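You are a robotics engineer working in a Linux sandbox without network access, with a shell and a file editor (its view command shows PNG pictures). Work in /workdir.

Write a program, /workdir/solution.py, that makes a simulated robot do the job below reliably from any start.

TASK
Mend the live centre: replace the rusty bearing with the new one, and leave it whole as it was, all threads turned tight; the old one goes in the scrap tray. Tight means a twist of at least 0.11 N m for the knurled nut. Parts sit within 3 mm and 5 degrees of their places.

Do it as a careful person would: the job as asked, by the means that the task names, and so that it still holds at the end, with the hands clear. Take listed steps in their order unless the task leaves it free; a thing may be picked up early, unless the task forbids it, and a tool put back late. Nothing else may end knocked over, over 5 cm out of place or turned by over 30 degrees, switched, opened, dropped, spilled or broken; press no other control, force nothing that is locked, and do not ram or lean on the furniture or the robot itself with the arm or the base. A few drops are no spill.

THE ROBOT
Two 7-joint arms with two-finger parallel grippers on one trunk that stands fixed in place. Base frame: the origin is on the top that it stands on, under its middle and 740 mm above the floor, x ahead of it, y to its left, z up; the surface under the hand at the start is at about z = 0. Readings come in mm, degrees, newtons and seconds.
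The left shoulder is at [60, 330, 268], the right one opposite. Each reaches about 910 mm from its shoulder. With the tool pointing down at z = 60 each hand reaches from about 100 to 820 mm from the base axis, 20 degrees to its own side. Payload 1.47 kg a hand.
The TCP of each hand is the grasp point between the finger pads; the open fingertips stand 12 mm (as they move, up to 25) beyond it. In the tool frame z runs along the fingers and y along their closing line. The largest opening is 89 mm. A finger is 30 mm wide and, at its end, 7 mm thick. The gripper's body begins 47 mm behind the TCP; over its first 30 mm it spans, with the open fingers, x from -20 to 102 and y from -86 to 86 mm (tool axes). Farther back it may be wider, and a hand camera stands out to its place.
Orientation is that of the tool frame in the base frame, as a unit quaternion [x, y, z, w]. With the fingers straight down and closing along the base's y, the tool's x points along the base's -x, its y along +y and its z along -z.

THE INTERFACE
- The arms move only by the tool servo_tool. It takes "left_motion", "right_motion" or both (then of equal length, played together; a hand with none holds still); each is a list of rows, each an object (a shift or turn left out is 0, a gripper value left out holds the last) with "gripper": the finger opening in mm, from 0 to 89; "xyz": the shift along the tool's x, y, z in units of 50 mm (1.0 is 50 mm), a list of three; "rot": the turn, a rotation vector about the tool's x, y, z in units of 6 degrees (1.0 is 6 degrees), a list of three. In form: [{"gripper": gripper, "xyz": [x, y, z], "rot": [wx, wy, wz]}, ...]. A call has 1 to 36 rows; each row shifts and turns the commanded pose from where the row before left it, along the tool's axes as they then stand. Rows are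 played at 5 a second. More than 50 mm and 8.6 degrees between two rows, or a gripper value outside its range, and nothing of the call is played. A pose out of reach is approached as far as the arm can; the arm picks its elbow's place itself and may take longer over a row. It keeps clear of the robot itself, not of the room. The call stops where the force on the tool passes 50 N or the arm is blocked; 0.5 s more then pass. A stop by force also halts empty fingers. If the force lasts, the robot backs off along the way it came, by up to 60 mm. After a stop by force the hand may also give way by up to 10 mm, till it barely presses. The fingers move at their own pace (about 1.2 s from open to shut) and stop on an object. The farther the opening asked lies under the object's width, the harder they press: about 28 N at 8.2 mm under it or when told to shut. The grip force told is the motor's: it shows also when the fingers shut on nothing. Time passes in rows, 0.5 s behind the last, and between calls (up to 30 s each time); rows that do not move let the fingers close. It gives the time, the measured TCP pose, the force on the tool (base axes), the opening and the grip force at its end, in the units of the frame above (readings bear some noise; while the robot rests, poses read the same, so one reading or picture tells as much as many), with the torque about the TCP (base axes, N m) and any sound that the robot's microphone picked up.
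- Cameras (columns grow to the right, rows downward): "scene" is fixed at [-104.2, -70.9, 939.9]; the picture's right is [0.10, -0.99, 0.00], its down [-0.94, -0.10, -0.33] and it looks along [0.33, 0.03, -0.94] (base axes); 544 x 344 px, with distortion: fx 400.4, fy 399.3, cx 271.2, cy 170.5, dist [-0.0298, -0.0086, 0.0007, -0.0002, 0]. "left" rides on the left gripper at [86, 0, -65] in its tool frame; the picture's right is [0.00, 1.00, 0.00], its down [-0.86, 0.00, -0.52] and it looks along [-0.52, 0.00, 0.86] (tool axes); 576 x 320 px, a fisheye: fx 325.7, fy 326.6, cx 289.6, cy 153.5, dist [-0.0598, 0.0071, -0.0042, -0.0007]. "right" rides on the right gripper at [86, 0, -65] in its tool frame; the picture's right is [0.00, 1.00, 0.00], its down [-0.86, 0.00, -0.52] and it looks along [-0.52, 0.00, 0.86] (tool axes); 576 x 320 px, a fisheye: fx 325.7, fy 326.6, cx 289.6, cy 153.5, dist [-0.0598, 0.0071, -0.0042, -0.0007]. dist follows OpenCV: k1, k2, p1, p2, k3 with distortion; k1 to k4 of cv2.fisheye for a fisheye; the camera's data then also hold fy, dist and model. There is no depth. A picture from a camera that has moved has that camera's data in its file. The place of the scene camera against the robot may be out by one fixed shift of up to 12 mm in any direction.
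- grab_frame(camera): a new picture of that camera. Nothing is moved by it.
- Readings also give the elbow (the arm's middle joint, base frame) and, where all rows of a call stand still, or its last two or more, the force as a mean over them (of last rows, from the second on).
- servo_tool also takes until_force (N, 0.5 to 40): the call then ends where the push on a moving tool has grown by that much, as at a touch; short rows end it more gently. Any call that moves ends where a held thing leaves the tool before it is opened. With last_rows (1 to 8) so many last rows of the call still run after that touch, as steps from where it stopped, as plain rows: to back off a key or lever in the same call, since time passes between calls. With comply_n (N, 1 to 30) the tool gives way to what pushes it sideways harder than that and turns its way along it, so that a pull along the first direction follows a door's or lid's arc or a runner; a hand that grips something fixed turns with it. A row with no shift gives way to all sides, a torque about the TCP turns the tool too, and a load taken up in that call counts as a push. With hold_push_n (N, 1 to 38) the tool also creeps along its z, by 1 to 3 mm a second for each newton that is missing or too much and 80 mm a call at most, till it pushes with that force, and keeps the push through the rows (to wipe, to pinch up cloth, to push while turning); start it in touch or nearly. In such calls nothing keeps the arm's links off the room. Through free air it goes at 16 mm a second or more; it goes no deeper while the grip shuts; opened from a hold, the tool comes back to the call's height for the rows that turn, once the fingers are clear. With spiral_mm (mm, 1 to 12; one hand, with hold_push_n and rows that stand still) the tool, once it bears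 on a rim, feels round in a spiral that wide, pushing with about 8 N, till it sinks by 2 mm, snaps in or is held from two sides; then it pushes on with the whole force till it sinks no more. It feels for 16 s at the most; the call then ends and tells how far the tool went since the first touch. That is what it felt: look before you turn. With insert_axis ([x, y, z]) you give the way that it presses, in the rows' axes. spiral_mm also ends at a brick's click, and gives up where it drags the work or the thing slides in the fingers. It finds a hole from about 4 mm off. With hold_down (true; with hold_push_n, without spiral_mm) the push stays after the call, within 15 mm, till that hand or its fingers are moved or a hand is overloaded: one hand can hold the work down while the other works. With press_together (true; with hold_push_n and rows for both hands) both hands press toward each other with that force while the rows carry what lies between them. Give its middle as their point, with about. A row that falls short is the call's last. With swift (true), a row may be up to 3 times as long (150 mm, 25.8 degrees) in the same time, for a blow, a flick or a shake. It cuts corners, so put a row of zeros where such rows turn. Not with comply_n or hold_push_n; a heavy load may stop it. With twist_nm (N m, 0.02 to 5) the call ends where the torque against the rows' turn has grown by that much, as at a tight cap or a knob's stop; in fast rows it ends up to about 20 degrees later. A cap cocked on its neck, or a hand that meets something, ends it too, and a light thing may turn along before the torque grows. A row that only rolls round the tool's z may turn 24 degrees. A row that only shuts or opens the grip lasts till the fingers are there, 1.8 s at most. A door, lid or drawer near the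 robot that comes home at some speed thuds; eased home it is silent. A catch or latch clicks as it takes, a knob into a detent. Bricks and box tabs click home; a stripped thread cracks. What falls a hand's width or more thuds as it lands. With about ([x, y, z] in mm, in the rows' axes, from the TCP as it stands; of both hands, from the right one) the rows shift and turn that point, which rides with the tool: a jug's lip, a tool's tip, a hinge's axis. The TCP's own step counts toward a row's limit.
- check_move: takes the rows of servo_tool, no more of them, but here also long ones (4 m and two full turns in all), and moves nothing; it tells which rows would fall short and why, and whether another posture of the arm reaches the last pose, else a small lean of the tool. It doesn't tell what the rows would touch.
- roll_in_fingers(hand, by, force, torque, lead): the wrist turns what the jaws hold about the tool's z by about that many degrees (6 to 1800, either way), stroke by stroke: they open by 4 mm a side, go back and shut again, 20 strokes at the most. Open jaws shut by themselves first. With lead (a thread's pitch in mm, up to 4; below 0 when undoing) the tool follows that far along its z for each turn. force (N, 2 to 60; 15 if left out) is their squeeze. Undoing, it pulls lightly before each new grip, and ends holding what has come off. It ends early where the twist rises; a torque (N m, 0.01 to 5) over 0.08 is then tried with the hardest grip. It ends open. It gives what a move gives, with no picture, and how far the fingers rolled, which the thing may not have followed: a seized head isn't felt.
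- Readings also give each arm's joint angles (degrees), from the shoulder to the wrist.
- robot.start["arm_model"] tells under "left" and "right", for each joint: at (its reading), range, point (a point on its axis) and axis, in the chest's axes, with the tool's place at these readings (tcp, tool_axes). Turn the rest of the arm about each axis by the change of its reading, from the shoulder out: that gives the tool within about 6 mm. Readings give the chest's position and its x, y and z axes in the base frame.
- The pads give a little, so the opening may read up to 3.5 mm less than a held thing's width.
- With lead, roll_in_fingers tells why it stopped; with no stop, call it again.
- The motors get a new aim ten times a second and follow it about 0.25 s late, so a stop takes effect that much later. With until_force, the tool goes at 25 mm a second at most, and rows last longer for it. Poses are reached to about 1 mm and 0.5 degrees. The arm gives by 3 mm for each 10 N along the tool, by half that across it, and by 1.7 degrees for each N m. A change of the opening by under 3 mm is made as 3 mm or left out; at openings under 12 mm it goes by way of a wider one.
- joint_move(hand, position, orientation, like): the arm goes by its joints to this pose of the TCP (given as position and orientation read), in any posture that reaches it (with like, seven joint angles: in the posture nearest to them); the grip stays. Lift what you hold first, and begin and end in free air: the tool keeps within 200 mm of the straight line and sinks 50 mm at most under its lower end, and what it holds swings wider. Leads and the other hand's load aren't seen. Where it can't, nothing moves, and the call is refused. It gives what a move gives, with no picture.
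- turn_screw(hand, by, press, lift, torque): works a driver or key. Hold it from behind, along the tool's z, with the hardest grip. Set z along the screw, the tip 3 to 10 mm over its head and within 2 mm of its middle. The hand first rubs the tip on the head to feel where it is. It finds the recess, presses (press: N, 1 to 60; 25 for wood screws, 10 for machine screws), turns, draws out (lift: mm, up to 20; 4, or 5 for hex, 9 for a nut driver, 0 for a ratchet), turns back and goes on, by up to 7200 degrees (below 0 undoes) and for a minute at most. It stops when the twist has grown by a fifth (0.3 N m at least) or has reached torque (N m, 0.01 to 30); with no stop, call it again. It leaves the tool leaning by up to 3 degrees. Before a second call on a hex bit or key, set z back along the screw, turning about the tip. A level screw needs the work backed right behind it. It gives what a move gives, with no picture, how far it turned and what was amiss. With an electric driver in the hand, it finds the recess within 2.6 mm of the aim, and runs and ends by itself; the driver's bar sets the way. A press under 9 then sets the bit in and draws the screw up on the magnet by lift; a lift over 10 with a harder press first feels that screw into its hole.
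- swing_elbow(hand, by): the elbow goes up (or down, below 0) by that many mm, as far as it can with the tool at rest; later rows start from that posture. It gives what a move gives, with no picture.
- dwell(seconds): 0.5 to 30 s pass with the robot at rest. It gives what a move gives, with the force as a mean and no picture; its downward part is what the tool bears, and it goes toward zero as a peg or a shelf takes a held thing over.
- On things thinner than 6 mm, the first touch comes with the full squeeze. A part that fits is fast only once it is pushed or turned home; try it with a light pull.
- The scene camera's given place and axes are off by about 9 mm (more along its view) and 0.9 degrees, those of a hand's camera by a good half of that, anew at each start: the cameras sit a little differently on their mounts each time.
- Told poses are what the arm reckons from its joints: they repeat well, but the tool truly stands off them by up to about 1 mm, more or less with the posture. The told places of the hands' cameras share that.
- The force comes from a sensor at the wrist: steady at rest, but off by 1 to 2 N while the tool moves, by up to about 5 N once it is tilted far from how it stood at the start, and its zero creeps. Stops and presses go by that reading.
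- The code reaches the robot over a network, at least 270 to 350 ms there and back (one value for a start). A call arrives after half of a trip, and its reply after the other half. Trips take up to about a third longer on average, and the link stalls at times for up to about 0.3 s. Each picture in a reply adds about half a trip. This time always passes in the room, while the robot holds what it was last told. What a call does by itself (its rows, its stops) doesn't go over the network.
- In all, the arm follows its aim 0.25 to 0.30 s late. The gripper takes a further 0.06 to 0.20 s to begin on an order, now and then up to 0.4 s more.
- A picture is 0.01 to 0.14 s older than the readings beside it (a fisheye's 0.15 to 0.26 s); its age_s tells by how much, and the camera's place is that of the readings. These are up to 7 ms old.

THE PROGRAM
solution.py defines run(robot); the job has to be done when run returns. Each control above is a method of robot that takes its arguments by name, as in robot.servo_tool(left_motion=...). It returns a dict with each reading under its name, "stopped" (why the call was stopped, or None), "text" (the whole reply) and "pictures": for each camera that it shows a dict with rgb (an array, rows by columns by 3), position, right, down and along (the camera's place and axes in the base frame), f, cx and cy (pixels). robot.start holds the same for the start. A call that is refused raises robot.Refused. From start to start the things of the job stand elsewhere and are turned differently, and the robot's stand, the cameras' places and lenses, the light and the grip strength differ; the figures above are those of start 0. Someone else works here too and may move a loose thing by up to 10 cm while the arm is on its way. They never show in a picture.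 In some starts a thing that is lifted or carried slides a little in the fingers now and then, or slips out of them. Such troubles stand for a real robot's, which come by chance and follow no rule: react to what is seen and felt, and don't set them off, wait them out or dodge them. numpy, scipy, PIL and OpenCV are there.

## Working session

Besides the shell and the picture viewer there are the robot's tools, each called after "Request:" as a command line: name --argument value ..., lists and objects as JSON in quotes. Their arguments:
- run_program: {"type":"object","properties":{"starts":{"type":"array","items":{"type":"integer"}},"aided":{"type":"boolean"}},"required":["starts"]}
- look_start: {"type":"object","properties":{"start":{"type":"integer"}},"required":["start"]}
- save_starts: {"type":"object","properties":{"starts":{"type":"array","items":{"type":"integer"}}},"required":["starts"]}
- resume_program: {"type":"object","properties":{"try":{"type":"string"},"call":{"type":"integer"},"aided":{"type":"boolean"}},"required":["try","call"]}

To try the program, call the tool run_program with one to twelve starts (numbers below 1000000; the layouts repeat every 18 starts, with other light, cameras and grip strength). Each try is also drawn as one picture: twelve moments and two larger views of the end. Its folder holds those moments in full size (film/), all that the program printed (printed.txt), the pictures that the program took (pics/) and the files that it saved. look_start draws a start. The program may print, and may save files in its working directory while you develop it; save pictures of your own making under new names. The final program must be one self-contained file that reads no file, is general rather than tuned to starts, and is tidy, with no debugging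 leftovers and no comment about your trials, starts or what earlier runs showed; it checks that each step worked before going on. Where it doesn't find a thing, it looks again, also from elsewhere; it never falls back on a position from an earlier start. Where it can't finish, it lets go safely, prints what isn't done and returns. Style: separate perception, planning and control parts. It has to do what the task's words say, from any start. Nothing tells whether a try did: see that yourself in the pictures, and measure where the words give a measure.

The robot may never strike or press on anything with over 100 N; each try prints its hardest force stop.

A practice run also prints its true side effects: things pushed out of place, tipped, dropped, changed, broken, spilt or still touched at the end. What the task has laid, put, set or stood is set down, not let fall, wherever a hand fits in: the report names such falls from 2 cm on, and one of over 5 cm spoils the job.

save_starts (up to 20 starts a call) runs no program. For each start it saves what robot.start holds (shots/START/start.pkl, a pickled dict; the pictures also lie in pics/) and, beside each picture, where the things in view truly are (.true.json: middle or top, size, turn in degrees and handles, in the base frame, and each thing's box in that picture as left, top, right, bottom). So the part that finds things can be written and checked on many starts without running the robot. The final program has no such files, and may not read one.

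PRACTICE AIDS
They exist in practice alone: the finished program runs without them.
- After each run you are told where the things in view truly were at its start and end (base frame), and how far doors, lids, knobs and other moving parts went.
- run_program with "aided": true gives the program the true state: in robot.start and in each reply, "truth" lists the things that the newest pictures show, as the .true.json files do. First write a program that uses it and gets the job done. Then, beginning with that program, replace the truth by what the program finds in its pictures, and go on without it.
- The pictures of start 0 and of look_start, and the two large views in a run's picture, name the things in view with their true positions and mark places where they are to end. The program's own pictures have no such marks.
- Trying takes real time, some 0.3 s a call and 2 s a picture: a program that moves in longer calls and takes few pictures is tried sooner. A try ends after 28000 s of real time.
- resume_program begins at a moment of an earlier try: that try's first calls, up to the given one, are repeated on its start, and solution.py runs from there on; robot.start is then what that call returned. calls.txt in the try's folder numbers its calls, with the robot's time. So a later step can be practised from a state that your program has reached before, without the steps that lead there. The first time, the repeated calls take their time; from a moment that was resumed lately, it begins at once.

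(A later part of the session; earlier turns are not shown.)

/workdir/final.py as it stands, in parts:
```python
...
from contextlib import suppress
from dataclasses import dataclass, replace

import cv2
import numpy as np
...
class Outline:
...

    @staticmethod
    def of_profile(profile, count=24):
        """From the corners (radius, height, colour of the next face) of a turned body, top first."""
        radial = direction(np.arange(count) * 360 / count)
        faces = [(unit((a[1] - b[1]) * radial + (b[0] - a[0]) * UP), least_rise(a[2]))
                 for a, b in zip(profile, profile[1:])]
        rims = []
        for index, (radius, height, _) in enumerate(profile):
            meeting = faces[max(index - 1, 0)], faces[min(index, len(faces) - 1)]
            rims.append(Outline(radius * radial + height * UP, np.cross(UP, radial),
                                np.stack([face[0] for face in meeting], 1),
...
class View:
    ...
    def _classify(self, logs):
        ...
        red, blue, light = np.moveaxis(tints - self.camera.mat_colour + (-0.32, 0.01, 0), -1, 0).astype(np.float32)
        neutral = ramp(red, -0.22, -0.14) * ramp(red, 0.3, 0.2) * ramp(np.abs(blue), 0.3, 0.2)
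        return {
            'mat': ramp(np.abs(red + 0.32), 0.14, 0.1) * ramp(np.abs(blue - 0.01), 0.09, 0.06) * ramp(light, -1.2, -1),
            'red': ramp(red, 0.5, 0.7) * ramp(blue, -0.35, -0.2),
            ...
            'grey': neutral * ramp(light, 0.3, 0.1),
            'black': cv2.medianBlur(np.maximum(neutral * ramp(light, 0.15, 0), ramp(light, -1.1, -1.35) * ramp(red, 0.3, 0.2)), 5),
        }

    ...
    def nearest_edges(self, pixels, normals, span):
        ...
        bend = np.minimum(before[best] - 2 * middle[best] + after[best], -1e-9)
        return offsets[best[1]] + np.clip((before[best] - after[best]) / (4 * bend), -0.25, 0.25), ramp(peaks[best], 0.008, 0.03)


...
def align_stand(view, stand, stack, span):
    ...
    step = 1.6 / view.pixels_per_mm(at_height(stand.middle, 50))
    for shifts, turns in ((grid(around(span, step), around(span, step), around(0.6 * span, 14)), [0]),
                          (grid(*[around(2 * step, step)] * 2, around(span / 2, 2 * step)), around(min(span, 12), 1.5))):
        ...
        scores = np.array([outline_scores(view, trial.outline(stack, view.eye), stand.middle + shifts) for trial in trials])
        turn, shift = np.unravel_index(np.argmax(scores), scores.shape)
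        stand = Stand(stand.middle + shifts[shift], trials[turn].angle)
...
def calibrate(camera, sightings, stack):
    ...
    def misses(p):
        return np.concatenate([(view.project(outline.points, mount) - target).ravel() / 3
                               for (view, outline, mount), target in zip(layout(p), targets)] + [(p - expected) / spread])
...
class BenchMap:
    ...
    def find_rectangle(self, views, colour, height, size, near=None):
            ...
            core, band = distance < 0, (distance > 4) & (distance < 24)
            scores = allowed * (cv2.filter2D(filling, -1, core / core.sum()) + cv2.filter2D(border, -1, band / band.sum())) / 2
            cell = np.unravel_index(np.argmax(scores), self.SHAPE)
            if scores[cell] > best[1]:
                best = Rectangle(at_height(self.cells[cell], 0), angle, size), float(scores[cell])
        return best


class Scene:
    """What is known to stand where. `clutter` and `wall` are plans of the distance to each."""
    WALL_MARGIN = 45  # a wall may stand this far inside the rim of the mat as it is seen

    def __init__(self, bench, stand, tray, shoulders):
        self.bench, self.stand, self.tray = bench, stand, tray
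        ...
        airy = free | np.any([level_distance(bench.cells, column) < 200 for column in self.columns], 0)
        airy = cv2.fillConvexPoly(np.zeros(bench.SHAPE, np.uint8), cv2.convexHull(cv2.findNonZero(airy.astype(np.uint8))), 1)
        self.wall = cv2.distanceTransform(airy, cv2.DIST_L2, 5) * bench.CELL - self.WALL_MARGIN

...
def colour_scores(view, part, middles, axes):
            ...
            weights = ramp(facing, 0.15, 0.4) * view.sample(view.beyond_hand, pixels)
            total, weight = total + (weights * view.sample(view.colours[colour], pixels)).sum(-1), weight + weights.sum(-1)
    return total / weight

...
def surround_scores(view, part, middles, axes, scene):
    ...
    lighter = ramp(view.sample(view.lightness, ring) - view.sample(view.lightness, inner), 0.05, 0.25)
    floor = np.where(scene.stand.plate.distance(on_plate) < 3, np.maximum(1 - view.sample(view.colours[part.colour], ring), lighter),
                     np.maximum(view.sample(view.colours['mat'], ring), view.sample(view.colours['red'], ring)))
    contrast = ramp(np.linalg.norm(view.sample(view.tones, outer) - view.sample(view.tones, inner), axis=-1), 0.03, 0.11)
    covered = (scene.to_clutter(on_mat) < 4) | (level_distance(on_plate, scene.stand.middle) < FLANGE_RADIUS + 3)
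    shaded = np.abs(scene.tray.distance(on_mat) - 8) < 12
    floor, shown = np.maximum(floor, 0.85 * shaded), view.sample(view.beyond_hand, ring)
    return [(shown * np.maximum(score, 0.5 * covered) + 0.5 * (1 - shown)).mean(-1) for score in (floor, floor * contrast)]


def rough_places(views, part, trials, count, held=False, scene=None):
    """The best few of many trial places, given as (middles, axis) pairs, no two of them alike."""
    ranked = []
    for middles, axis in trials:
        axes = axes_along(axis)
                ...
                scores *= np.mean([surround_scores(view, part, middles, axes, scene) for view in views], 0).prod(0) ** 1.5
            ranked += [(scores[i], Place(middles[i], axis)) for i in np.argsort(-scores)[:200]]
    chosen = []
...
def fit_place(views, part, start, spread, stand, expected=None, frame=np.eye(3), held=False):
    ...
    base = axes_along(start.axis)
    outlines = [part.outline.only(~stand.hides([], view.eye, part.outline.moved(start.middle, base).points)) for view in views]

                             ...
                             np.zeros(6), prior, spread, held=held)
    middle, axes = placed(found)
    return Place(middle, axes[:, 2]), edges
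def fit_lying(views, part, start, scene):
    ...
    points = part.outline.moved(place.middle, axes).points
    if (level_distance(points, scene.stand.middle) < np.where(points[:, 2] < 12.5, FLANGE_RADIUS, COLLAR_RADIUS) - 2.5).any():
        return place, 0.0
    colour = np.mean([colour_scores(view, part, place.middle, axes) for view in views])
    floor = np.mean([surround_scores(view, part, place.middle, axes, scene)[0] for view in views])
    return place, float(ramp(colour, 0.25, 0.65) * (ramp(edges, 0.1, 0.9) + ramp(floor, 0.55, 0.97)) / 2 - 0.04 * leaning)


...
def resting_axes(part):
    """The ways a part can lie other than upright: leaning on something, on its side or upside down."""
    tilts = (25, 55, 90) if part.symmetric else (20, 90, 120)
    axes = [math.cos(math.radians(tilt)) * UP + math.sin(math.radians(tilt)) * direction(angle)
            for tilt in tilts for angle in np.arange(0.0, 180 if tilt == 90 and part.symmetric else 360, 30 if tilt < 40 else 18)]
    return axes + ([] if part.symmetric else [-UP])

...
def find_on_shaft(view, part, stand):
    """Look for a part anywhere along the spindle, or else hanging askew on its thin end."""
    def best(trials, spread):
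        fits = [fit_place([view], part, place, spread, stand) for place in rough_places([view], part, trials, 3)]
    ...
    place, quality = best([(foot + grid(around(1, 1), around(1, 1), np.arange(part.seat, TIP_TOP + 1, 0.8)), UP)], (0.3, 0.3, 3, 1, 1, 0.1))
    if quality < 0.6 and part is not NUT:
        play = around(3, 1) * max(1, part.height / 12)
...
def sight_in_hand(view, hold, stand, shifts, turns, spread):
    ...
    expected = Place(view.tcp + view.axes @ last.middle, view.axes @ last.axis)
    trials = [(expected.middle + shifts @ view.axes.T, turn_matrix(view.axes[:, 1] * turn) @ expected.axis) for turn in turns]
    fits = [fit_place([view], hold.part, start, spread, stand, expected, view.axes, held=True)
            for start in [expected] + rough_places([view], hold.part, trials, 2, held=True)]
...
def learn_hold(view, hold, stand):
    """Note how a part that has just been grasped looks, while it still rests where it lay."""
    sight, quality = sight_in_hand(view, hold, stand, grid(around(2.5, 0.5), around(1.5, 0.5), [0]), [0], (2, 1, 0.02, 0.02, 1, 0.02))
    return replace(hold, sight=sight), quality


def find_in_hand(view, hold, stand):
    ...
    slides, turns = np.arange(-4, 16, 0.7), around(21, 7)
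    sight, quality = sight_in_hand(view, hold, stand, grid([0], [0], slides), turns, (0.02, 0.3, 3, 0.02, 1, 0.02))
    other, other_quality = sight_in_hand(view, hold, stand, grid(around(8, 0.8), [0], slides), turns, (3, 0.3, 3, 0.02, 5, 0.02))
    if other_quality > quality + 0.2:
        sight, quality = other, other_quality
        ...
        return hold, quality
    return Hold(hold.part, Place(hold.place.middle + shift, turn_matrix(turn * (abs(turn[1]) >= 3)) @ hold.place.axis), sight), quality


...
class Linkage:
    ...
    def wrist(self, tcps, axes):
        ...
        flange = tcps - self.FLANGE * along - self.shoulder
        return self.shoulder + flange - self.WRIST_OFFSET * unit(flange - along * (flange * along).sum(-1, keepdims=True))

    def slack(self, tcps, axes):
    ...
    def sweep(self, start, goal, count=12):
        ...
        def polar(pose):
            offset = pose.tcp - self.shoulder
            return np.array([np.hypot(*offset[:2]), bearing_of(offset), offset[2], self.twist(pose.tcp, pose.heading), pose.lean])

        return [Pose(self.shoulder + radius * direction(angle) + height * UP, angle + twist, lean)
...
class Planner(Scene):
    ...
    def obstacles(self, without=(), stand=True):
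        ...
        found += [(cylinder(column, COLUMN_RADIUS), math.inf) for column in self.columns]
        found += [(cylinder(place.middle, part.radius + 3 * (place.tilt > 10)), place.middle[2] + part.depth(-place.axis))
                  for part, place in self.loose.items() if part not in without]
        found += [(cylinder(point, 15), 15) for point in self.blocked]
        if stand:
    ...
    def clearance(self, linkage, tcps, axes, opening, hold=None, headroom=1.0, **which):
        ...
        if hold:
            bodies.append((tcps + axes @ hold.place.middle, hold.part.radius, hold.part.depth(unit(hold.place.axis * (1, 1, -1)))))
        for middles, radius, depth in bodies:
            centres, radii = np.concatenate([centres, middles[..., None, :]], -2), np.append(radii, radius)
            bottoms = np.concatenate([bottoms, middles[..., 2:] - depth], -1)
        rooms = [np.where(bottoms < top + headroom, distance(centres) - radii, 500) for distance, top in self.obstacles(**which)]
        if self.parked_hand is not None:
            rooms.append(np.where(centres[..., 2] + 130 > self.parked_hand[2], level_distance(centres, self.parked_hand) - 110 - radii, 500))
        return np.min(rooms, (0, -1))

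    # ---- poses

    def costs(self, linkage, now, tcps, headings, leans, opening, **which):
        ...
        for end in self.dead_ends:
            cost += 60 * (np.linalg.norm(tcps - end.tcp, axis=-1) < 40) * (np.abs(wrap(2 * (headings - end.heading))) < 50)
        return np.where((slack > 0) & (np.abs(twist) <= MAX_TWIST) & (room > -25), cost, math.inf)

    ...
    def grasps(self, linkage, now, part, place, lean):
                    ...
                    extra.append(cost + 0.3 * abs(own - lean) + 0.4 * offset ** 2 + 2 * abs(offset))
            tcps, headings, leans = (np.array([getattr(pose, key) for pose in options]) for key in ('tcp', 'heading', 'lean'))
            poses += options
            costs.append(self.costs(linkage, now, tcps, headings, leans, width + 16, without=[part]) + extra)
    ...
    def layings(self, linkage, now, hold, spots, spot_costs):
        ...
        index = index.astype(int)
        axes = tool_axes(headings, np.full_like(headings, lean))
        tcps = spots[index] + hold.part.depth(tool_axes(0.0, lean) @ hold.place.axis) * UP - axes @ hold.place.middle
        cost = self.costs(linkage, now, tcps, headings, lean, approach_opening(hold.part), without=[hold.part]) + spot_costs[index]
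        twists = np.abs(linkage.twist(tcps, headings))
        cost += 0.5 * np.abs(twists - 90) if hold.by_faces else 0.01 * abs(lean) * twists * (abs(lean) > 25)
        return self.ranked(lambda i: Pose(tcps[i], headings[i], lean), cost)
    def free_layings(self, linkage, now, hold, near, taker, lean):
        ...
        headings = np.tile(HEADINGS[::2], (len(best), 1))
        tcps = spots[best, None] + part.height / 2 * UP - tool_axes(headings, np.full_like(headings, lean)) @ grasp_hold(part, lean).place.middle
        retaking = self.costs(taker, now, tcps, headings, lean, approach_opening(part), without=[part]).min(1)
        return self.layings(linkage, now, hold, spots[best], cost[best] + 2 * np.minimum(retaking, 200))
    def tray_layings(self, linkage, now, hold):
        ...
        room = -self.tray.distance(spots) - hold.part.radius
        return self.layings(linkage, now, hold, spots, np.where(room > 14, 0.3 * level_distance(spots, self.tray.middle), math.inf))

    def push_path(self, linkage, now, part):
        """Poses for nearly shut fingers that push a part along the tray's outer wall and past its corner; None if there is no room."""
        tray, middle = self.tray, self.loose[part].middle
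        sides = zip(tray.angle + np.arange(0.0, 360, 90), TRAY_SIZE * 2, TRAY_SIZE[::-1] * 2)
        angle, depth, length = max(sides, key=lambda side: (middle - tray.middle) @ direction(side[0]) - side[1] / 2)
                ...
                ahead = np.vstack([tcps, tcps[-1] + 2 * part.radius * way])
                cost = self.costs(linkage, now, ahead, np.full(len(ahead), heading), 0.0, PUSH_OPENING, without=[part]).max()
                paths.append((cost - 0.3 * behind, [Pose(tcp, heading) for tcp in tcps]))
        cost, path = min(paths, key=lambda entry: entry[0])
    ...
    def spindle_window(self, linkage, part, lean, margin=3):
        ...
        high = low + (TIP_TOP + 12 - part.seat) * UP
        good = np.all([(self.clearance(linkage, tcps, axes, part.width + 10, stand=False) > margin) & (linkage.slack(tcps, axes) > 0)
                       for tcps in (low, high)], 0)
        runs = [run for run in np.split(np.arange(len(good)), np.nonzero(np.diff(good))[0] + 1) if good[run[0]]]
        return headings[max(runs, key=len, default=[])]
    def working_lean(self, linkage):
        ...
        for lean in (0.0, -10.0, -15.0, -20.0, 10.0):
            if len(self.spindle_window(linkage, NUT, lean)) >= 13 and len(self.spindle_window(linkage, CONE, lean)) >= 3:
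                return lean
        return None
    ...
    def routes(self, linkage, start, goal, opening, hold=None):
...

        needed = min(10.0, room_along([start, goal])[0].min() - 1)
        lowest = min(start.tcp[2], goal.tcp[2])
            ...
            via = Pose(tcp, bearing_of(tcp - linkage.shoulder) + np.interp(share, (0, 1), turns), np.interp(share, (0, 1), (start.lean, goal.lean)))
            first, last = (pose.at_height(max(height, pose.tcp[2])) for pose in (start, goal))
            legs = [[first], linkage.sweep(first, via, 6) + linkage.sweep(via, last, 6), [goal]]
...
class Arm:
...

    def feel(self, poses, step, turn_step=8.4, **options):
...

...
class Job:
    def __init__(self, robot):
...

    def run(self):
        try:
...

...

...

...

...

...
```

```bash
cd /workdir && cat dev/ed.py && cat > dev/tidy1.py <<'EOF'
exec(open('dev/ed.py').read())
# ---- perception
sub(B,"""            'black': cv2.medianBlur(np.maximum(neutral * ramp(light, 0.15, 0), ramp(light, -1.1, -1.35) * ramp(red, 0.3, 0.2)), 5),
""","""            'black': cv2.medianBlur(np.maximum(neutral * ramp(light, 0.15, 0), very_dark), 5),
""")
sub(B,"""ramp(np.abs(blue), 0.3, 0.2)
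""","""ramp(np.abs(blue), 0.3, 0.2)
        very_dark = ramp(light, -1.1, -1.35) * ramp(red, 0.3, 0.2)
""")
sub(B,"""        return offsets[best[1]] + np.clip((before[best] - after[best]) / (4 * bend), -0.25, 0.25), ramp(peaks[best], 0.008, 0.03)
""","""        fraction = np.clip((before[best] - after[best]) / (4 * bend), -0.25, 0.25)
        return offsets[best[1]] + fraction, ramp(peaks[best], 0.008, 0.03)
""")
between(B,"    for shifts, turns in ((grid(around(span, step)","        turn, shift = np.unravel","""    coarse = grid(around(span, step), around(span, step), around(0.6 * span, 14)), [0]
    fine = grid(*[around(2 * step, step)] * 2, around(span / 2, 2 * step)), around(min(span, 12), 1.5)
    for shifts, turns in (coarse, fine):
        trials = [replace(stand, angle=stand.angle + turn) for turn in turns]
        scores = np.array([outline_scores(view, trial.outline(stack, view.eye), stand.middle + shifts)
                           for trial in trials])
""")
between(B,"        return np.concatenate([(view.project(outline.points, mount) - target)","\n    rough = ","""        in_pictures = [(view.project(outline.points, mount) - target).ravel() / 3
                       for (view, outline, mount), target in zip(layout(p), targets)]
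        return np.concatenate(in_pictures + [(p - expected) / spread])
""")
sub(B,"""            scores = allowed * (cv2.filter2D(filling, -1, core / core.sum()) + cv2.filter2D(border, -1, band / band.sum())) / 2
""","""            scores = allowed * (cv2.filter2D(filling, -1, core / core.sum())
                                + cv2.filter2D(border, -1, band / band.sum())) / 2
""")
sub(B,"""        airy = cv2.fillConvexPoly(np.zeros(bench.SHAPE, np.uint8), cv2.convexHull(cv2.findNonZero(airy.astype(np.uint8))), 1)
""","""        hull = cv2.convexHull(cv2.findNonZero(airy.astype(np.uint8)))
        airy = cv2.fillConvexPoly(np.zeros(bench.SHAPE, np.uint8), hull, 1)
""")
sub(B,"""            total, weight = total + (weights * view.sample(view.colours[colour], pixels)).sum(-1), weight + weights.sum(-1)
""","""            total = total + (weights * view.sample(view.colours[colour], pixels)).sum(-1)
            weight = weight + weights.sum(-1)
""")
between(B,"    floor = np.where(scene.stand.plate.distance(on_plate) < 3","    covered = ","""    own, mat, red = (view.sample(view.colours[name], ring) for name in (part.colour, 'mat', 'red'))
    floor = np.where(scene.stand.plate.distance(on_plate) < 3, np.maximum(1 - own, lighter), np.maximum(mat, red))
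    difference = view.sample(view.tones, outer) - view.sample(view.tones, inner)
    contrast = ramp(np.linalg.norm(difference, axis=-1), 0.03, 0.11)
""")
sub(B,"""    return [(shown * np.maximum(score, 0.5 * covered) + 0.5 * (1 - shown)).mean(-1) for score in (floor, floor * contrast)]
""","""    return [(shown * np.maximum(score, 0.5 * covered) + 0.5 * (1 - shown)).mean(-1)
            for score in (floor, floor * contrast)]
""")
between(B,"    ranked = []\n    for middles, axis in trials:","            ranked += ","""    def mean(score, *arguments):
        return np.mean([score(view, *arguments) for view in views], 0)

    ranked = []
    for middles, axis in trials:
        axes = axes_along(axis)
        scores = np.ones(len(middles)) if held else mean(colour_scores, part, middles, axes)
        keep = np.argsort(-scores)[:min(4000, (scores > 0.3).sum())]
        if len(keep):
            middles, scores = middles[keep], scores[keep]
            scores *= mean(outline_scores, part.outline.moved(np.zeros(3), axes), middles, held)
            if scene:
                scores *= mean(surround_scores, part, middles, axes, scene).prod(0) ** 1.5
""")
between(B,"    outlines = [part.outline.only(~stand.hides([]","    middle, axes = placed(found)","""    points = part.outline.moved(start.middle, base).points
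    outlines = [part.outline.only(~stand.hides([], view.eye, points)) for view in views]

    def placed(p):
        return start.middle + frame @ p[:3], turn_matrix(frame @ p[3:]) @ base

    def layout(p):
        return [(view, outline.moved(*placed(p)), None) for view, outline in zip(views, outlines)]

    prior = np.r_[(expected.middle - start.middle) @ frame, np.degrees(np.cross(start.axis, expected.axis)) @ frame]
    found, edges = fit_edges(layout, np.zeros(6), prior, spread, held=held)
""")
sub(B,"""    if (level_distance(points, scene.stand.middle) < np.where(points[:, 2] < 12.5, FLANGE_RADIUS, COLLAR_RADIUS) - 2.5).any():
""","""    stand_radii = np.where(points[:, 2] < 12.5, FLANGE_RADIUS, COLLAR_RADIUS)
    if (level_distance(points, scene.stand.middle) < stand_radii - 2.5).any():
""")
sub(B,"""    return place, float(ramp(colour, 0.25, 0.65) * (ramp(edges, 0.1, 0.9) + ramp(floor, 0.55, 0.97)) / 2 - 0.04 * leaning)
""","""    quality = ramp(colour, 0.25, 0.65) * (ramp(edges, 0.1, 0.9) + ramp(floor, 0.55, 0.97)) / 2
    return place, float(quality - 0.04 * leaning)
""")
between(B,"    tilts = (25, 55, 90) if part.symmetric","    return axes + ([] if","""    axes = []
    for tilt in (25, 55, 90) if part.symmetric else (20, 90, 120):
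        angles = np.arange(0.0, 180 if tilt == 90 and part.symmetric else 360, 30 if tilt < 40 else 18)
        axes += [math.cos(math.radians(tilt)) * UP + math.sin(math.radians(tilt)) * side for side in direction(angles)]
""")
between(B,"    def best(trials, spread):","    if quality < 0.6 and part is not NUT","""    def fit(start, spread):
        found, edges = fit_place([view], part, start, spread, stand)
        return found, edges * float(ramp(colour_scores(view, part, found.middle, axes_along(found.axis)), 0.15, 0.5))

    def best(trials, spread):
        return best_of(fit(start, spread) for start in rough_places([view], part, trials, 3))

    foot = at_height(stand.middle, part.height / 2)
    middles = foot + grid(around(1, 1), around(1, 1), np.arange(part.seat, TIP_TOP + 1, 0.8))
    place, quality = best([(middles, UP)], (0.3, 0.3, 3, 1, 1, 0.1))
""")
sub(B,"""    trials = [(expected.middle + shifts @ view.axes.T, turn_matrix(view.axes[:, 1] * turn) @ expected.axis) for turn in turns]
""","""    middles = expected.middle + shifts @ view.axes.T
    trials = [(middles, turn_matrix(view.axes[:, 1] * turn) @ expected.axis) for turn in turns]
""")
sub(B,"""    sight, quality = sight_in_hand(view, hold, stand, grid(around(2.5, 0.5), around(1.5, 0.5), [0]), [0], (2, 1, 0.02, 0.02, 1, 0.02))
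    return replace(hold, sight=sight), quality
""","""    shifts = grid(around(2.5, 0.5), around(1.5, 0.5), [0])
    sight, _ = sight_in_hand(view, hold, stand, shifts, [0], (2, 1, 0.02, 0.02, 1, 0.02))
    return replace(hold, sight=sight)
""")
sub(E,"arm.hold, _ = learn_hold(","arm.hold = learn_hold(",0)
between(B,"    sight, quality = sight_in_hand(view, hold, stand, grid([0], [0], slides)","    if other_quality > quality + 0.2","""    straight, any_way = grid([0], [0], slides), grid(around(8, 0.8), [0], slides)
    sight, quality = sight_in_hand(view, hold, stand, straight, turns, (0.02, 0.3, 3, 0.02, 1, 0.02))
    other, other_quality = sight_in_hand(view, hold, stand, any_way, turns, (3, 0.3, 3, 0.02, 5, 0.02))
""")
sub(B,"""    return Hold(hold.part, Place(hold.place.middle + shift, turn_matrix(turn * (abs(turn[1]) >= 3)) @ hold.place.axis), sight), quality
""","""    axis = turn_matrix(turn) @ hold.place.axis if abs(turn[1]) >= 3 else hold.place.axis
    return Hold(hold.part, Place(hold.place.middle + shift, axis), sight), quality
""")
# ---- planning
sub(C,"""        return self.shoulder + flange - self.WRIST_OFFSET * unit(flange - along * (flange * along).sum(-1, keepdims=True))
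""","""        across = flange - along * (flange * along).sum(-1, keepdims=True)
        return self.shoulder + flange - self.WRIST_OFFSET * unit(across)
""")
sub(C,"""            offset = pose.tcp - self.shoulder
            return np.array([np.hypot(*offset[:2]), bearing_of(offset), offset[2], self.twist(pose.tcp, pose.heading), pose.lean])
""","""            offset, twist = pose.tcp - self.shoulder, self.twist(pose.tcp, pose.heading)
            return np.array([np.hypot(*offset[:2]), bearing_of(offset), offset[2], twist, pose.lean])
""")
sub(C,"""        found += [(cylinder(place.middle, part.radius + 3 * (place.tilt > 10)), place.middle[2] + part.depth(-place.axis))
                  for part, place in self.loose.items() if part not in without]
""","""        for part, place in self.loose.items():
            if part not in without:
                top = place.middle[2] + part.depth(-place.axis)
                found += [(cylinder(place.middle, part.radius + 3 * (place.tilt > 10)), top)]
""")
sub(C,"""            bodies.append((tcps + axes @ hold.place.middle, hold.part.radius, hold.part.depth(unit(hold.place.axis * (1, 1, -1)))))
""","""            depth = hold.part.depth(unit(hold.place.axis * (1, 1, -1)))
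            bodies.append((tcps + axes @ hold.place.middle, hold.part.radius, depth))
""")
between(C,"        rooms = [np.where(bottoms < top + headroom","        return np.min(rooms","""        rooms = [np.where(bottoms < top + headroom, distance(centres) - radii, 500)
                 for distance, top in self.obstacles(**which)]
        if self.parked_hand is not None:
            level_with_it = centres[..., 2] + 130 > self.parked_hand[2]
            rooms.append(np.where(level_with_it, level_distance(centres, self.parked_hand) - 110 - radii, 500))
""")
sub(C,"""            cost += 60 * (np.linalg.norm(tcps - end.tcp, axis=-1) < 40) * (np.abs(wrap(2 * (headings - end.heading))) < 50)
""","""            nearby = np.linalg.norm(tcps - end.tcp, axis=-1) < 40
            cost += 60 * nearby * (np.abs(wrap(2 * (headings - end.heading))) < 50)
""")
sub(C,"""            tcps, headings, leans = (np.array([getattr(pose, key) for pose in options]) for key in ('tcp', 'heading', 'lean'))
""","""            tcps, headings, leans = map(np.array, zip(*((pose.tcp, pose.heading, pose.lean) for pose in options)))
""")
sub(C,"""        cost = self.costs(linkage, now, tcps, headings, lean, approach_opening(hold.part), without=[hold.part]) + spot_costs[index]
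""","""        cost = self.costs(linkage, now, tcps, headings, lean, approach_opening(hold.part), without=[hold.part])
        cost += spot_costs[index]
""")
sub(C,"""        tcps = spots[best, None] + part.height / 2 * UP - tool_axes(headings, np.full_like(headings, lean)) @ grasp_hold(part, lean).place.middle
""","""        axes = tool_axes(headings, np.full_like(headings, lean))
        tcps = spots[best, None] + part.height / 2 * UP - axes @ grasp_hold(part, lean).place.middle
""")
sub(C,"""        return self.layings(linkage, now, hold, spots, np.where(room > 14, 0.3 * level_distance(spots, self.tray.middle), math.inf))
""","""        cost = np.where(room > 14, 0.3 * level_distance(spots, self.tray.middle), math.inf)
        return self.layings(linkage, now, hold, spots, cost)
""")
sub(C,'''        """Poses for nearly shut fingers that push a part along the tray's outer wall and past its corner; None if there is no room."""
''','''        """Poses for nearly shut fingers that push a part along the tray's outer wall and past its corner;
        None if there is no room."""
''')
sub(C,"""                cost = self.costs(linkage, now, ahead, np.full(len(ahead), heading), 0.0, PUSH_OPENING, without=[part]).max()
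""","""                headings = np.full(len(ahead), heading)
                cost = self.costs(linkage, now, ahead, headings, 0.0, PUSH_OPENING, without=[part]).max()
""")
sub(C,"""        good = np.all([(self.clearance(linkage, tcps, axes, part.width + 10, stand=False) > margin) & (linkage.slack(tcps, axes) > 0)
                       for tcps in (low, high)], 0)
""","""        good = np.all([(self.clearance(linkage, tcps, axes, part.width + 10, stand=False) > margin)
                       & (linkage.slack(tcps, axes) > 0) for tcps in (low, high)], 0)
""")
sub(C,"""            if len(self.spindle_window(linkage, NUT, lean)) >= 13 and len(self.spindle_window(linkage, CONE, lean)) >= 3:
""","""            if all(len(self.spindle_window(linkage, part, lean)) >= least for part, least in ((NUT, 13), (CONE, 3))):
""")
between(C,"        needed = min(10.0, room_along","            first, last = (pose.at_height(max(height","""        def extra_way(height, detour, share):
            return abs(height - highest) + np.linalg.norm(detour) + 40 * (share != 0.5)

        needed = min(10.0, room_along([start, goal])[0].min() - 1)
        lowest, highest = sorted((start.tcp[2], goal.tcp[2]))
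        heights = {highest} | {height for height in (110, 160, 220, 310) if height > lowest}
        middle = linkage.sweep(start, goal, 2)[0]
        turns = [linkage.twist(pose.tcp, pose.heading) for pose in (start, goal)]
        detours = [np.zeros(3)] + [size * direction(angle) for size in (70, 150) for angle in np.arange(0.0, 360, 45)]
        options = [(height, detour, share) for height in heights for detour in detours for share in (0.5, 0, 1)]
        tight = []
        for height, detour, share in sorted(options, key=lambda option: extra_way(*option)):
            tcp = at_height(middle.tcp + detour, height)
            via = Pose(tcp, bearing_of(tcp - linkage.shoulder) + np.interp(share, (0, 1), turns),
                       np.interp(share, (0, 1), (start.lean, goal.lean)))
""")
# ---- job
between(E,"        self.steps = [('find the live centre","\n    def run(self):","""        self.steps = [
            ('find the live centre and the scrap tray', self.survey),
            ('measure the spindle', self.measure_spindle),
            ('find the new bearing', self.find_new),
            *((f'take off the {part.name}', partial(self.strip, part)) for part in (NUT, CONE, SEALED, SLEEVE)),
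            ('lay the rusty bearing in the scrap tray', self.scrap),
            *((f'fit the {part.name}', partial(self.fit, part)) for part in (NEW, SLEEVE, SEALED, CONE)),
            ('screw the knurled nut tight', self.fasten),
            ('see that the rusty bearing lies in the tray', self.check_tray)]
""")
sub(A,"from dataclasses import dataclass, replace\n","from dataclasses import dataclass, replace\nfrom functools import partial\n")
sub(E,"""                arm.move(arm.pose.shifted(40 * unit((arm.linkage.shoulder - arm.tcp) * (1, 1, 0)) * (level_distance(arm.tcp, arm.linkage.shoulder) > 300)))
""","""                if level_distance(arm.tcp, arm.linkage.shoulder) > 300:  # the next look is taken from farther in
                    arm.move(arm.pose.shifted(40 * unit((arm.linkage.shoulder - arm.tcp) * (1, 1, 0))))
""")
sub(E,'''        """The place of the part on the spindle if it is seen there, else None. Bare steel can pass for the spindle itself."""
''','''        """The place of the part on the spindle if it is seen there, else None.
        A steel part has to show more plainly, since the spindle itself can pass for it."""
''')
sub(E,"""        arm.settle(pose.shifted(max(part.depth(place.axis) + part.depth(-place.axis) + 5, TRAY_TOP + 2) * UP), tolerance=0.7)
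""","""        tallness = part.depth(place.axis) + part.depth(-place.axis)
        arm.settle(pose.shifted(max(tallness + 5, TRAY_TOP + 2) * UP), tolerance=0.7)
""")
sub(E,'''        """Shut the fingers on a part of the stack. They centre on it, which tells where the axis lies along their closing line."""
''','''        """Shut the fingers on a part of the stack. They centre on it, which tells where the axis lies
        along their closing line."""
''')
sub(E,"""        self.plan.stand = replace(stand, middle=stand.middle + 0.4 * closing * np.clip((arm.tcp - stand.middle) @ closing, -1.5, 1.5))
""","""        offset = np.clip((arm.tcp - stand.middle) @ closing, -1.5, 1.5)
        self.plan.stand = replace(stand, middle=stand.middle + 0.4 * offset * closing)
""")
sub(E,"""            return self.take(arm, part, place, self.go(arm, plan.grasps(arm.linkage, arm.pose, part, place, self.lean), above=HOVER))
""","""            pose = self.go(arm, plan.grasps(arm.linkage, arm.pose, part, place, self.lean), above=HOVER)
            self.take(arm, part, place, pose)
            return
""")
sub(E,"""        pose = self.go(arm, plan.spindle_poses(arm.linkage, arm.pose, hold, part.seat), above=ABOVE_TIP + 6 - part.seat)
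""","""        poses = plan.spindle_poses(arm.linkage, arm.pose, hold, part.seat)
        pose = self.go(arm, poses, above=ABOVE_TIP + 6 - part.seat)
""")
sub(E,"""                    tray, score = plan.bench.find_rectangle([arm.look()], 'red', TRAY_TOP / 2, TRAY_SIZE, near=plan.tray.middle)
""","""                    tray, score = plan.bench.find_tray([arm.look()], near=plan.tray.middle)
""")
sub(E,"plan.bench.find_rectangle([view], 'red', TRAY_TOP / 2, TRAY_SIZE, near=plan.tray.middle)","plan.bench.find_tray([view], near=plan.tray.middle)")
sub(E,"bench.find_rectangle(views, 'red', TRAY_TOP / 2, TRAY_SIZE)","bench.find_tray(views)")
sub(E,"bench.find_rectangle(views, 'grey', PLATE_TOP, PLATE_SIZE)","bench.find_plate(views)")
sub(B,"""float(scores[cell])
        return best
""","""float(scores[cell])
        return best

    def find_plate(self, views):
        return self.find_rectangle(views, 'grey', PLATE_TOP, PLATE_SIZE)

    def find_tray(self, views, near=None):
        return self.find_rectangle(views, 'red', TRAY_TOP / 2, TRAY_SIZE, near)
""")
between(E,"        slack = {arm: np.minimum(arm.linkage.slack_above(spots, 30)","        return self.worker if slack[self.worker] > 12","""        slack = {arm: np.minimum(arm.linkage.slack_above(spots, 30), arm.linkage.slack_above(spots, 90)).max()
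                 for arm in self.arms}
""")
sub(E,"""        arm.settle(arm.hold.pose_for(at_height(axis, TIP_TOP + 5 + part.height / 2), pose.heading, arm.hold.upright_lean))
""","""        over_tip = at_height(axis, TIP_TOP + 5 + part.height / 2)
        arm.settle(arm.hold.pose_for(over_tip, pose.heading, arm.hold.upright_lean))
""")
sub(E,"""        return grasp_hold(NUT, self.lean).pose_for(NUT.seated(self.plan.stand.middle).middle + rise * UP, heading, self.lean)
""","""        middle = NUT.seated(self.plan.stand.middle).middle + rise * UP
        return grasp_hold(NUT, self.lean).pose_for(middle, heading, self.lean)
""")
between(E,"    def turn_nut(self, arm, turn, turn_step","        return turn / 2 + wrap(arm.pose.heading - before",'''    @staticmethod
    def turn_nut(arm, turn, **options):
        """Turn the held nut about the spindle (anticlockwise above zero), following the thread.
        Returns how far the hand turned, and whether it was stopped."""
        start, before = arm.aimed, arm.pose.heading
        middle = start.tcp + start.axes @ arm.hold.place.middle
        poses = [arm.hold.pose_for(middle + share / 360 * THREAD_PITCH * UP, start.heading + share, start.lean)
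                 for share in np.linspace(0, turn, math.ceil(abs(turn) / 8) + 1)[1:]]
        stopped = arm.feel(poses, 5, **options)
''')
sub(E,"""        arm.follow([[self.nut_pose(heading - left, rise) for left in np.linspace(turn, 0, math.ceil(abs(turn) / 8) + 2)[1:]]])
""","""        headings = heading - np.linspace(turn, 0, math.ceil(abs(turn) / 8) + 2)[1:]
        arm.follow([[self.nut_pose(passing, rise) for passing in headings]])
""")
between(E,"            rise = self.nut_rise()\n            arm.open(approach_opening(NUT))","        try:\n            self.run_down","""            rise, hold = self.nut_rise(), grasp_hold(NUT, self.lean)
            arm.open(approach_opening(NUT))
            self.go(arm, plan.spindle_poses(arm.linkage, arm.pose, hold, NUT.seat + rise), above=25)
            arm.lower(25, step=2.5, force=6)
            arm.shut_on(hold)
""")
sub(D,"""    def feel(self, poses, step, turn_step=8.4, **options):""","""    def feel(self, poses, step, **options):""")
sub(D,"self.play(self._rows(poses, step, turn_step) + self.STILL","self.play(self._rows(poses, step) + self.STILL")
EOF
grep -n "turn_step" src/*.py; python3 dev/tidy1.py && ./build.sh final && python3 dev/lint.py 120; diff <(cat dev/src_bak3/*.py) final.py | grep -c '^[<>]'
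```

```text
def sub(f,a,b,cnt=1):
    f='/workdir/'+f; s=open(f).read(); assert s.count(a)>=1,(f,a); open(f,'w').write(s.replace(a,b) if cnt==0 else s.replace(a,b,cnt))
def between(f,a,b,new):
    f='/workdir/'+f; s=open(f).read(); i=s.index(a); j=s.index(b,i) if b else len(s); open(f,'w').write(s[:i]+new+s[j:])
A,B,C,D,E=('src/'+n+'.py' for n in ('a_model','b_perception','c_planning','d_control','e_job'))
src/d_control.py:72:    def _rows(self, poses, step, turn_step=8.4):
src/d_control.py:77:            count = max(1, math.ceil(np.linalg.norm(shift) / step - 1e-6), math.ceil(np.linalg.norm(turn) / turn_step))
src/d_control.py:156:    def feel(self, poses, step, turn_step=8.4, **options):
src/d_control.py:158:        return self.play(self._rows(poses, step, turn_step) + self.STILL, **options)
src/e_job.py:616:    def turn_nut(self, arm, turn, turn_step=8.4, **options):
src/e_job.py:621:        shares = np.linspace(0, turn, math.ceil(abs(turn) / min(turn_step, 8.0)) + 1)[1:]
2127 final.py
long fn lift_off 38
over120 0 over130 0 max 120
248
```

Request:
run_program --starts '[100,101,102,103,104,105,106,107,108,109,110,111]'

```text
start 100: the program ran to its end; ended at 1345 s after 531 calls; force stops 0; side effects: none; picture: runs/033_start100/film.png
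truly, at the start (base frame, mm): new bearing middle [294.0, -291.0, 6.0], turned 95.0 degrees; steel cone middle [225.0, -260.0, 74.0], turned -90.0 degrees; knurled nut middle [225.0, -260.0, 107.0], turned -90.0 degrees; centre scrap top [186.0, -540.0, 4.0], turned -72.0 degrees; leaflet middle [484.0, -253.0, 133.0], turned -94.0 degrees; tool box lid middle [619.0, 210.0, 167.0], turned to -0.0 degrees (shut 0.0, open 105.0); scrap tray middle [186.0, -540.0, 14.0], turned -72.0 degrees; bearing box middle [580.0, -590.0, 11.0], turned -104.0 degrees; tool box middle [620.0, 210.0, 62.0], turned -88.0 degrees
truly, at the end (base frame, mm): steel cone middle [225.0, -260.0, 74.0], turned -86.0 degrees; knurled nut middle [225.0, -260.0, 107.0], turned 1.0 degrees; rusty bearing middle [183.0, -540.0, 10.0], turned -167.0 degrees; centre scrap top [186.0, -540.0, 4.0], turned -72.0 degrees; leaflet middle [484.0, -253.0, 133.0], turned -94.0 degrees
truly, parts that move: tool box lid turns from 0 (shut) to 105 (open) degrees: -0 at the start, -0 to -0 on the way, -0 at the end
Trying to fit the sealed bearing: the sealed bearing slipped out of the fingers.
The nut was turned tight with 0.26 N m.
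The live centre is mended and the rusty bearing lies in the scrap tray.

start 101: the program ran to its end; ended at 1338 s after 621 calls; force stops 0; side effects: none; picture: runs/033_start101/film.png
truly, at the start (base frame, mm): new bearing middle [286.0, 268.0, 6.0], turned -162.0 degrees; steel cone middle [175.0, 290.0, 74.0], turned -90.0 degrees; knurled nut middle [175.0, 290.0, 107.0], turned -90.0 degrees; centre scrap top [211.0, 85.0, 4.0], turned 147.0 degrees; bearing box middle [530.0, -40.0, 11.0], turned -104.0 degrees; leaflet middle [462.0, 300.0, 133.0], turned -95.0 degrees; scrap tray middle [211.0, 85.0, 14.0], turned 147.0 degrees; tool box lid middle [569.0, 760.0, 167.0], turned to -0.0 degrees (shut 0.0, open 105.0)
truly, at the end (base frame, mm): new bearing middle [175.0, 290.0, 56.0], turned 83.0 degrees; steel cone middle [175.0, 290.0, 74.0], turned -95.0 degrees; knurled nut middle [175.0, 290.0, 107.0], turned 94.0 degrees; rusty bearing middle [207.0, 84.0, 10.0], turned -49.0 degrees; centre scrap top [211.0, 85.0, 4.0], turned 147.0 degrees; bearing box middle [530.0, -40.0, 11.0], turned -104.0 degrees; scrap tray middle [211.0, 85.0, 14.0], turned 147.0 degrees
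truly, parts that move: tool box lid turns from 0 (shut) to 105 (open) degrees: -0 at the start, -0 to -0 on the way, -0 at the end
The nut was turned tight with 0.21 N m.
The live centre is mended and the rusty bearing lies in the scrap tray.

start 102: the program ran to its end; ended at 1004 s after 418 calls; force stops 0; side effects: none; picture: runs/033_start102/film.png
truly, at the start (base frame, mm): new bearing middle [122.0, 116.0, 6.0], turned 164.0 degrees; steel cone middle [225.0, 40.0, 74.0], turned -90.0 degrees; knurled nut middle [225.0, 40.0, 107.0], turned -90.0 degrees; centre scrap top [155.0, -110.0, 4.0], turned -86.0 degrees; leaflet middle [565.0, 31.0, 133.0], turned -86.0 degrees; tool box lid middle [619.0, 510.0, 167.0], turned to -0.0 degrees (shut 0.0, open 105.0); scrap tray middle [155.0, -110.0, 14.0], turned -86.0 degrees; bearing box middle [580.0, -290.0, 11.0], turned -104.0 degrees; tool box middle [620.0, 510.0, 62.0], turned -88.0 degrees
truly, at the end (base frame, mm): new bearing middle [225.0, 40.0, 56.0], turned 178.0 degrees; steel cone middle [225.0, 40.0, 74.0], turned -90.0 degrees; knurled nut middle [225.0, 40.0, 107.0], turned -65.0 degrees; rusty bearing middle [152.0, -116.0, 10.0], turned -126.0 degrees; centre scrap top [155.0, -110.0, 4.0], turned -86.0 degrees; leaflet middle [565.0, 31.0, 133.0], turned -86.0 degrees; scrap tray middle [155.0, -110.0, 14.0], turned -86.0 degrees
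truly, parts that move: tool box lid turns from 0 (shut) to 105 (open) degrees: -0 at the start, -0 to -0 on the way, -0 at the end
The nut was turned tight with 0.20 N m.
The live centre is mended and the rusty bearing lies in the scrap tray.

start 103: the program ran to its end; ended at 1063 s after 421 calls; force stops 0; side effects: none; picture: runs/033_start103/film.png
truly, at the start (base frame, mm): new bearing middle [247.0, 212.0, 6.0], turned 8.0 degrees; steel cone middle [175.0, 290.0, 74.0], turned -90.0 degrees; knurled nut middle [175.0, 290.0, 107.0], turned -90.0 degrees; centre scrap top [195.0, 71.0, 4.0], turned 26.0 degrees; bearing box middle [530.0, -40.0, 11.0], turned -104.0 degrees; leaflet middle [480.0, 233.0, 133.0], turned -93.0 degrees; tool box lid middle [569.0, 760.0, 167.0], turned to -0.0 degrees (shut 0.0, open 105.0); scrap tray middle [195.0, 71.0, 14.0], turned 26.0 degrees
truly, at the end (base frame, mm): new bearing middle [245.0, 211.0, 6.0], turned 6.0 degrees; steel cone middle [175.0, 290.0, 74.0], turned -90.0 degrees; knurled nut middle [237.0, 241.0, 14.0], turned -177.0 degrees; centre scrap top [195.0, 71.0, 4.0], turned 26.0 degrees; bearing box middle [530.0, -40.0, 11.0], turned -104.0 degrees
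truly, parts that move: tool box lid turns from 0 (shut) to 105 (open) degrees: -0 at the start, -0 to -0 on the way, -0 at the end
Trying to take off the knurled nut: the knurled nut slipped out of the fingers.
Trying to take off the knurled nut: the fingers met something on their way to the knurled nut.
Trying to take off the knurled nut: the fingers met something on their way to the knurled nut.
Trying to take off the knurled nut: the fingers met something on their way to the knurled nut.
Trying to take off the knurled nut: the fingers met something on their way to the knurled nut.
Trying to take off the knurled nut: the fingers met something on their way to the knurled nut.
Trying to take off the knurled nut: the fingers met something on their way to the knurled nut.
Trying to take off the knurled nut: the fingers met something on their way to the knurled nut.
Stopped: could not take off the knurled nut. Not done: take off the knurled nut; take off the steel cone; take off the sealed bearing; take off the brass sleeve; lay the rusty bearing in the scrap tray; fit the new bearing; fit the brass sleeve; fit the sealed bearing; fit the steel cone; screw the knurled nut tight; see that the rusty bearing lies in the tray.

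start 104: the program ran to its end; ended at 1044 s after 417 calls; force stops 0; side effects: none; picture: runs/033_start104/film.png
truly, at the start (base frame, mm): new bearing middle [104.0, 162.0, 6.0], turned 29.0 degrees; steel cone middle [225.0, 90.0, 74.0], turned -90.0 degrees; knurled nut middle [225.0, 90.0, 107.0], turned -90.0 degrees; centre scrap top [154.0, -60.0, 4.0], turned -121.0 degrees; leaflet middle [582.0, 104.0, 133.0], turned -78.0 degrees; tool box lid middle [619.0, 560.0, 167.0], turned to -0.0 degrees (shut 0.0, open 105.0)
truly, at the end (base frame, mm): new bearing middle [225.0, 90.0, 56.0], turned -64.0 degrees; steel cone middle [225.0, 91.0, 74.0], turned -90.0 degrees; knurled nut middle [225.0, 90.0, 107.0], turned -67.0 degrees; rusty bearing middle [152.0, -64.0, 10.0], turned -40.0 degrees; centre scrap top [154.0, -60.0, 4.0], turned -121.0 degrees; scrap tray middle [154.0, -60.0, 14.0], turned -121.0 degrees
truly, parts that move: tool box lid turns from 0 (shut) to 105 (open) degrees: -0 at the start, -0 to -0 on the way, -0 at the end
Trying to screw the knurled nut tight: the nut took 0.20 N m and stands 2.6 mm above its seat.
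The nut was turned tight with 0.29 N m.
The live centre is mended and the rusty bearing lies in the scrap tray.

start 105: the program ran to its end; ended at 1116 s after 453 calls; force stops 0; side effects: none; picture: runs/033_start105/film.png
truly, at the start (base frame, mm): new bearing middle [126.0, -137.0, 6.0], turned -178.0 degrees; steel cone middle [225.0, -160.0, 74.0], turned -90.0 degrees; knurled nut middle [225.0, -160.0, 107.0], turned -90.0 degrees; centre scrap top [303.0, -335.0, 4.0], turned -158.0 degrees; leaflet middle [548.0, -207.0, 133.0], turned -79.0 degrees; bearing box middle [580.0, -490.0, 11.0], turned -104.0 degrees; scrap tray middle [303.0, -335.0, 14.0], turned -158.0 degrees
truly, at the end (base frame, mm): steel cone middle [225.0, -160.0, 74.0], turned -90.0 degrees; knurled nut middle [225.0, -160.0, 107.0], turned -87.0 degrees; rusty bearing middle [303.0, -331.0, 10.0], turned -118.0 degrees; centre scrap top [303.0, -335.0, 4.0], turned -158.0 degrees; scrap tray middle [303.0, -335.0, 14.0], turned -158.0 degrees
truly, parts that move: tool box lid turns from 0 (shut) to 105 (open) degrees: -0 at the start, -0 to -0 on the way, -0 at the end
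The nut was turned tight with 0.24 N m.
The live centre is mended and the rusty bearing lies in the scrap tray.

start 106: the program ran to its end; ended at 1101 s after 435 calls; force stops 0; side effects: none; picture: runs/033_start106/film.png
truly, at the start (base frame, mm): new bearing middle [208.0, -60.0, 6.0], turned 5.0 degrees; steel cone middle [225.0, 140.0, 74.0], turned -90.0 degrees; knurled nut middle [225.0, 140.0, 107.0], turned -90.0 degrees; centre scrap top [167.0, -179.0, 4.0], turned -121.0 degrees; leaflet middle [505.0, 137.0, 133.0], turned -81.0 degrees; bearing box middle [580.0, -190.0, 11.0], turned -104.0 degrees; scrap tray middle [167.0, -179.0, 14.0], turned -121.0 degrees
truly, at the end (base frame, mm): steel cone middle [225.0, 140.0, 74.0], turned -90.0 degrees; knurled nut middle [225.0, 140.0, 107.0], turned -73.0 degrees; rusty bearing middle [164.0, -176.0, 10.0], turned -141.0 degrees; centre scrap top [167.0, -179.0, 4.0], turned -121.0 degrees; leaflet middle [505.0, 137.0, 133.0], turned -81.0 degrees
The nut was turned tight with 0.35 N m.
The live centre is mended and the rusty bearing lies in the scrap tray.

start 107: the program ran to its end; ended at 988 s after 378 calls; force stops 0; side effects: none; picture: runs/033_start107/film.png
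truly, at the start (base frame, mm): new bearing middle [295.0, 31.0, 6.0], turned 75.0 degrees; steel cone middle [175.0, -10.0, 74.0], turned -90.0 degrees; knurled nut middle [175.0, -10.0, 107.0], turned -90.0 degrees; centre scrap top [51.0, -179.0, 4.0], turned -128.0 degrees; leaflet middle [516.0, -63.0, 133.0], turned -105.0 degrees; bearing box middle [530.0, -340.0, 11.0], turned -104.0 degrees; tool box lid middle [569.0, 460.0, 167.0], turned to -0.0 degrees (shut 0.0, open 105.0)
truly, at the end (base frame, mm): steel cone middle [175.0, -10.0, 74.0], turned -91.0 degrees; knurled nut middle [175.0, -10.0, 107.0], turned -65.0 degrees; rusty bearing middle [54.0, -199.0, 10.0], turned -58.0 degrees; centre scrap top [51.0, -179.0, 4.0], turned -128.0 degrees; leaflet middle [516.0, -63.0, 133.0], turned -105.0 degrees
truly, parts that move: tool box lid turns from 0 (shut) to 105 (open) degrees: -0 at the start, -0 to -0 on the way, -0 at the end
The nut was turned tight with 0.20 N m.
The live centre is mended and the rusty bearing lies in the scrap tray.

start 108: the program ran to its end; ended at 1061 s after 417 calls; force stops 0; side effects: none; picture: runs/033_start108/film.png
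truly, at the start (base frame, mm): new bearing middle [349.0, -7.0, 6.0], turned -148.0 degrees; steel cone middle [225.0, 40.0, 74.0], turned -90.0 degrees; knurled nut middle [225.0, 40.0, 107.0], turned -90.0 degrees; centre scrap top [155.0, -136.0, 4.0], turned -71.0 degrees; leaflet middle [534.0, -14.0, 133.0], turned -90.0 degrees; bearing box middle [580.0, -290.0, 11.0], turned -104.0 degrees; tool box lid middle [619.0, 510.0, 167.0], turned to -0.0 degrees (shut 0.0, open 105.0); scrap tray middle [155.0, -136.0, 14.0], turned -71.0 degrees; tool box middle [620.0, 510.0, 62.0], turned -88.0 degrees
truly, at the end (base frame, mm): steel cone middle [225.0, 40.0, 74.0], turned -89.0 degrees; knurled nut middle [225.0, 40.0, 107.0], turned -66.0 degrees; rusty bearing middle [158.0, -128.0, 10.0], turned -126.0 degrees; centre scrap top [155.0, -136.0, 4.0], turned -71.0 degrees; leaflet middle [534.0, -14.0, 133.0], turned -90.0 degrees; tool box lid middle [619.0, 510.0, 167.0], turned to -0.0 degrees (shut 0.0, open 105.0)
truly, parts that move: tool box lid turns from 0 (shut) to 105 (open) degrees: -0 at the start, -0 to -0 on the way, -0 at the end
The nut was turned tight with 0.21 N m.
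The live centre is mended and the rusty bearing lies in the scrap tray.

start 109: the program ran to its end; ended at 962 s after 365 calls; force stops 0; side effects: none; picture: runs/033_start109/film.png
truly, at the start (base frame, mm): new bearing middle [309.0, -140.0, 6.0], turned -7.0 degrees; steel cone middle [175.0, -110.0, 74.0], turned -90.0 degrees; knurled nut middle [175.0, -110.0, 107.0], turned -90.0 degrees; centre scrap top [260.0, -341.0, 4.0], turned -116.0 degrees; leaflet middle [508.0, -102.0, 133.0], turned -105.0 degrees; bearing box middle [530.0, -440.0, 11.0], turned -104.0 degrees; scrap tray middle [260.0, -341.0, 14.0], turned -116.0 degrees
truly, at the end (base frame, mm): steel cone middle [175.0, -110.0, 74.0], turned -90.0 degrees; knurled nut middle [175.0, -110.0, 107.0], turned -68.0 degrees; rusty bearing middle [258.0, -328.0, 10.0], turned -44.0 degrees; centre scrap top [260.0, -341.0, 4.0], turned -116.0 degrees; leaflet middle [508.0, -102.0, 133.0], turned -105.0 degrees
truly, parts that move: tool box lid turns from 0 (shut) to 105 (open) degrees: -0 at the start, -0 to -0 on the way, -0 at the end
The nut was turned tight with 0.21 N m.
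The live centre is mended and the rusty bearing lies in the scrap tray.

start 110: the program ran to its end; ended at 1047 s after 420 calls; force stops 0; side effects: none; picture: runs/033_start110/film.png
truly, at the start (base frame, mm): new bearing middle [379.0, 218.0, 6.0], turned -165.0 degrees; steel cone middle [329.0, 293.0, 74.0], turned -135.0 degrees; knurled nut middle [329.0, 293.0, 107.0], turned -135.0 degrees; centre scrap top [116.0, 138.0, 4.0], turned 111.0 degrees; leaflet middle [518.0, 144.0, 133.0], turned -138.0 degrees; bearing box middle [346.0, -191.0, 11.0], turned -149.0 degrees
truly, at the end (base frame, mm): steel cone middle [329.0, 293.0, 74.0], turned -134.0 degrees; knurled nut middle [329.0, 293.0, 107.0], turned -115.0 degrees; rusty bearing middle [116.0, 122.0, 10.0], turned -128.0 degrees; centre scrap top [116.0, 138.0, 4.0], turned 111.0 degrees; bearing box middle [346.0, -191.0, 11.0], turned -149.0 degrees; leaflet middle [518.0, 144.0, 133.0], turned -138.0 degrees
The nut was turned tight with 0.25 N m.
The live centre is mended and the rusty bearing lies in the scrap tray.

start 111: the program ran to its end; ended at 996 s after 387 calls; force stops 0; side effects: none; picture: runs/033_start111/film.png
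truly, at the start (base frame, mm): new bearing middle [230.0, 3.0, 6.0], turned -69.0 degrees; steel cone middle [225.0, 140.0, 74.0], turned -90.0 degrees; knurled nut middle [225.0, 140.0, 107.0], turned -90.0 degrees; centre scrap top [115.0, -139.0, 4.0], turned -68.0 degrees; leaflet middle [536.0, 105.0, 133.0], turned -72.0 degrees; bearing box middle [580.0, -190.0, 11.0], turned -104.0 degrees
truly, at the end (base frame, mm): steel cone middle [225.0, 140.0, 74.0], turned -95.0 degrees; knurled nut middle [225.0, 140.0, 107.0], turned -66.0 degrees; rusty bearing middle [123.0, -122.0, 10.0], turned -131.0 degrees; centre scrap top [115.0, -139.0, 4.0], turned -68.0 degrees; leaflet middle [536.0, 105.0, 133.0], turned -72.0 degrees
The nut was turned tight with 0.20 N m.
The live centre is mended and the rusty bearing lies in the scrap tray.
```

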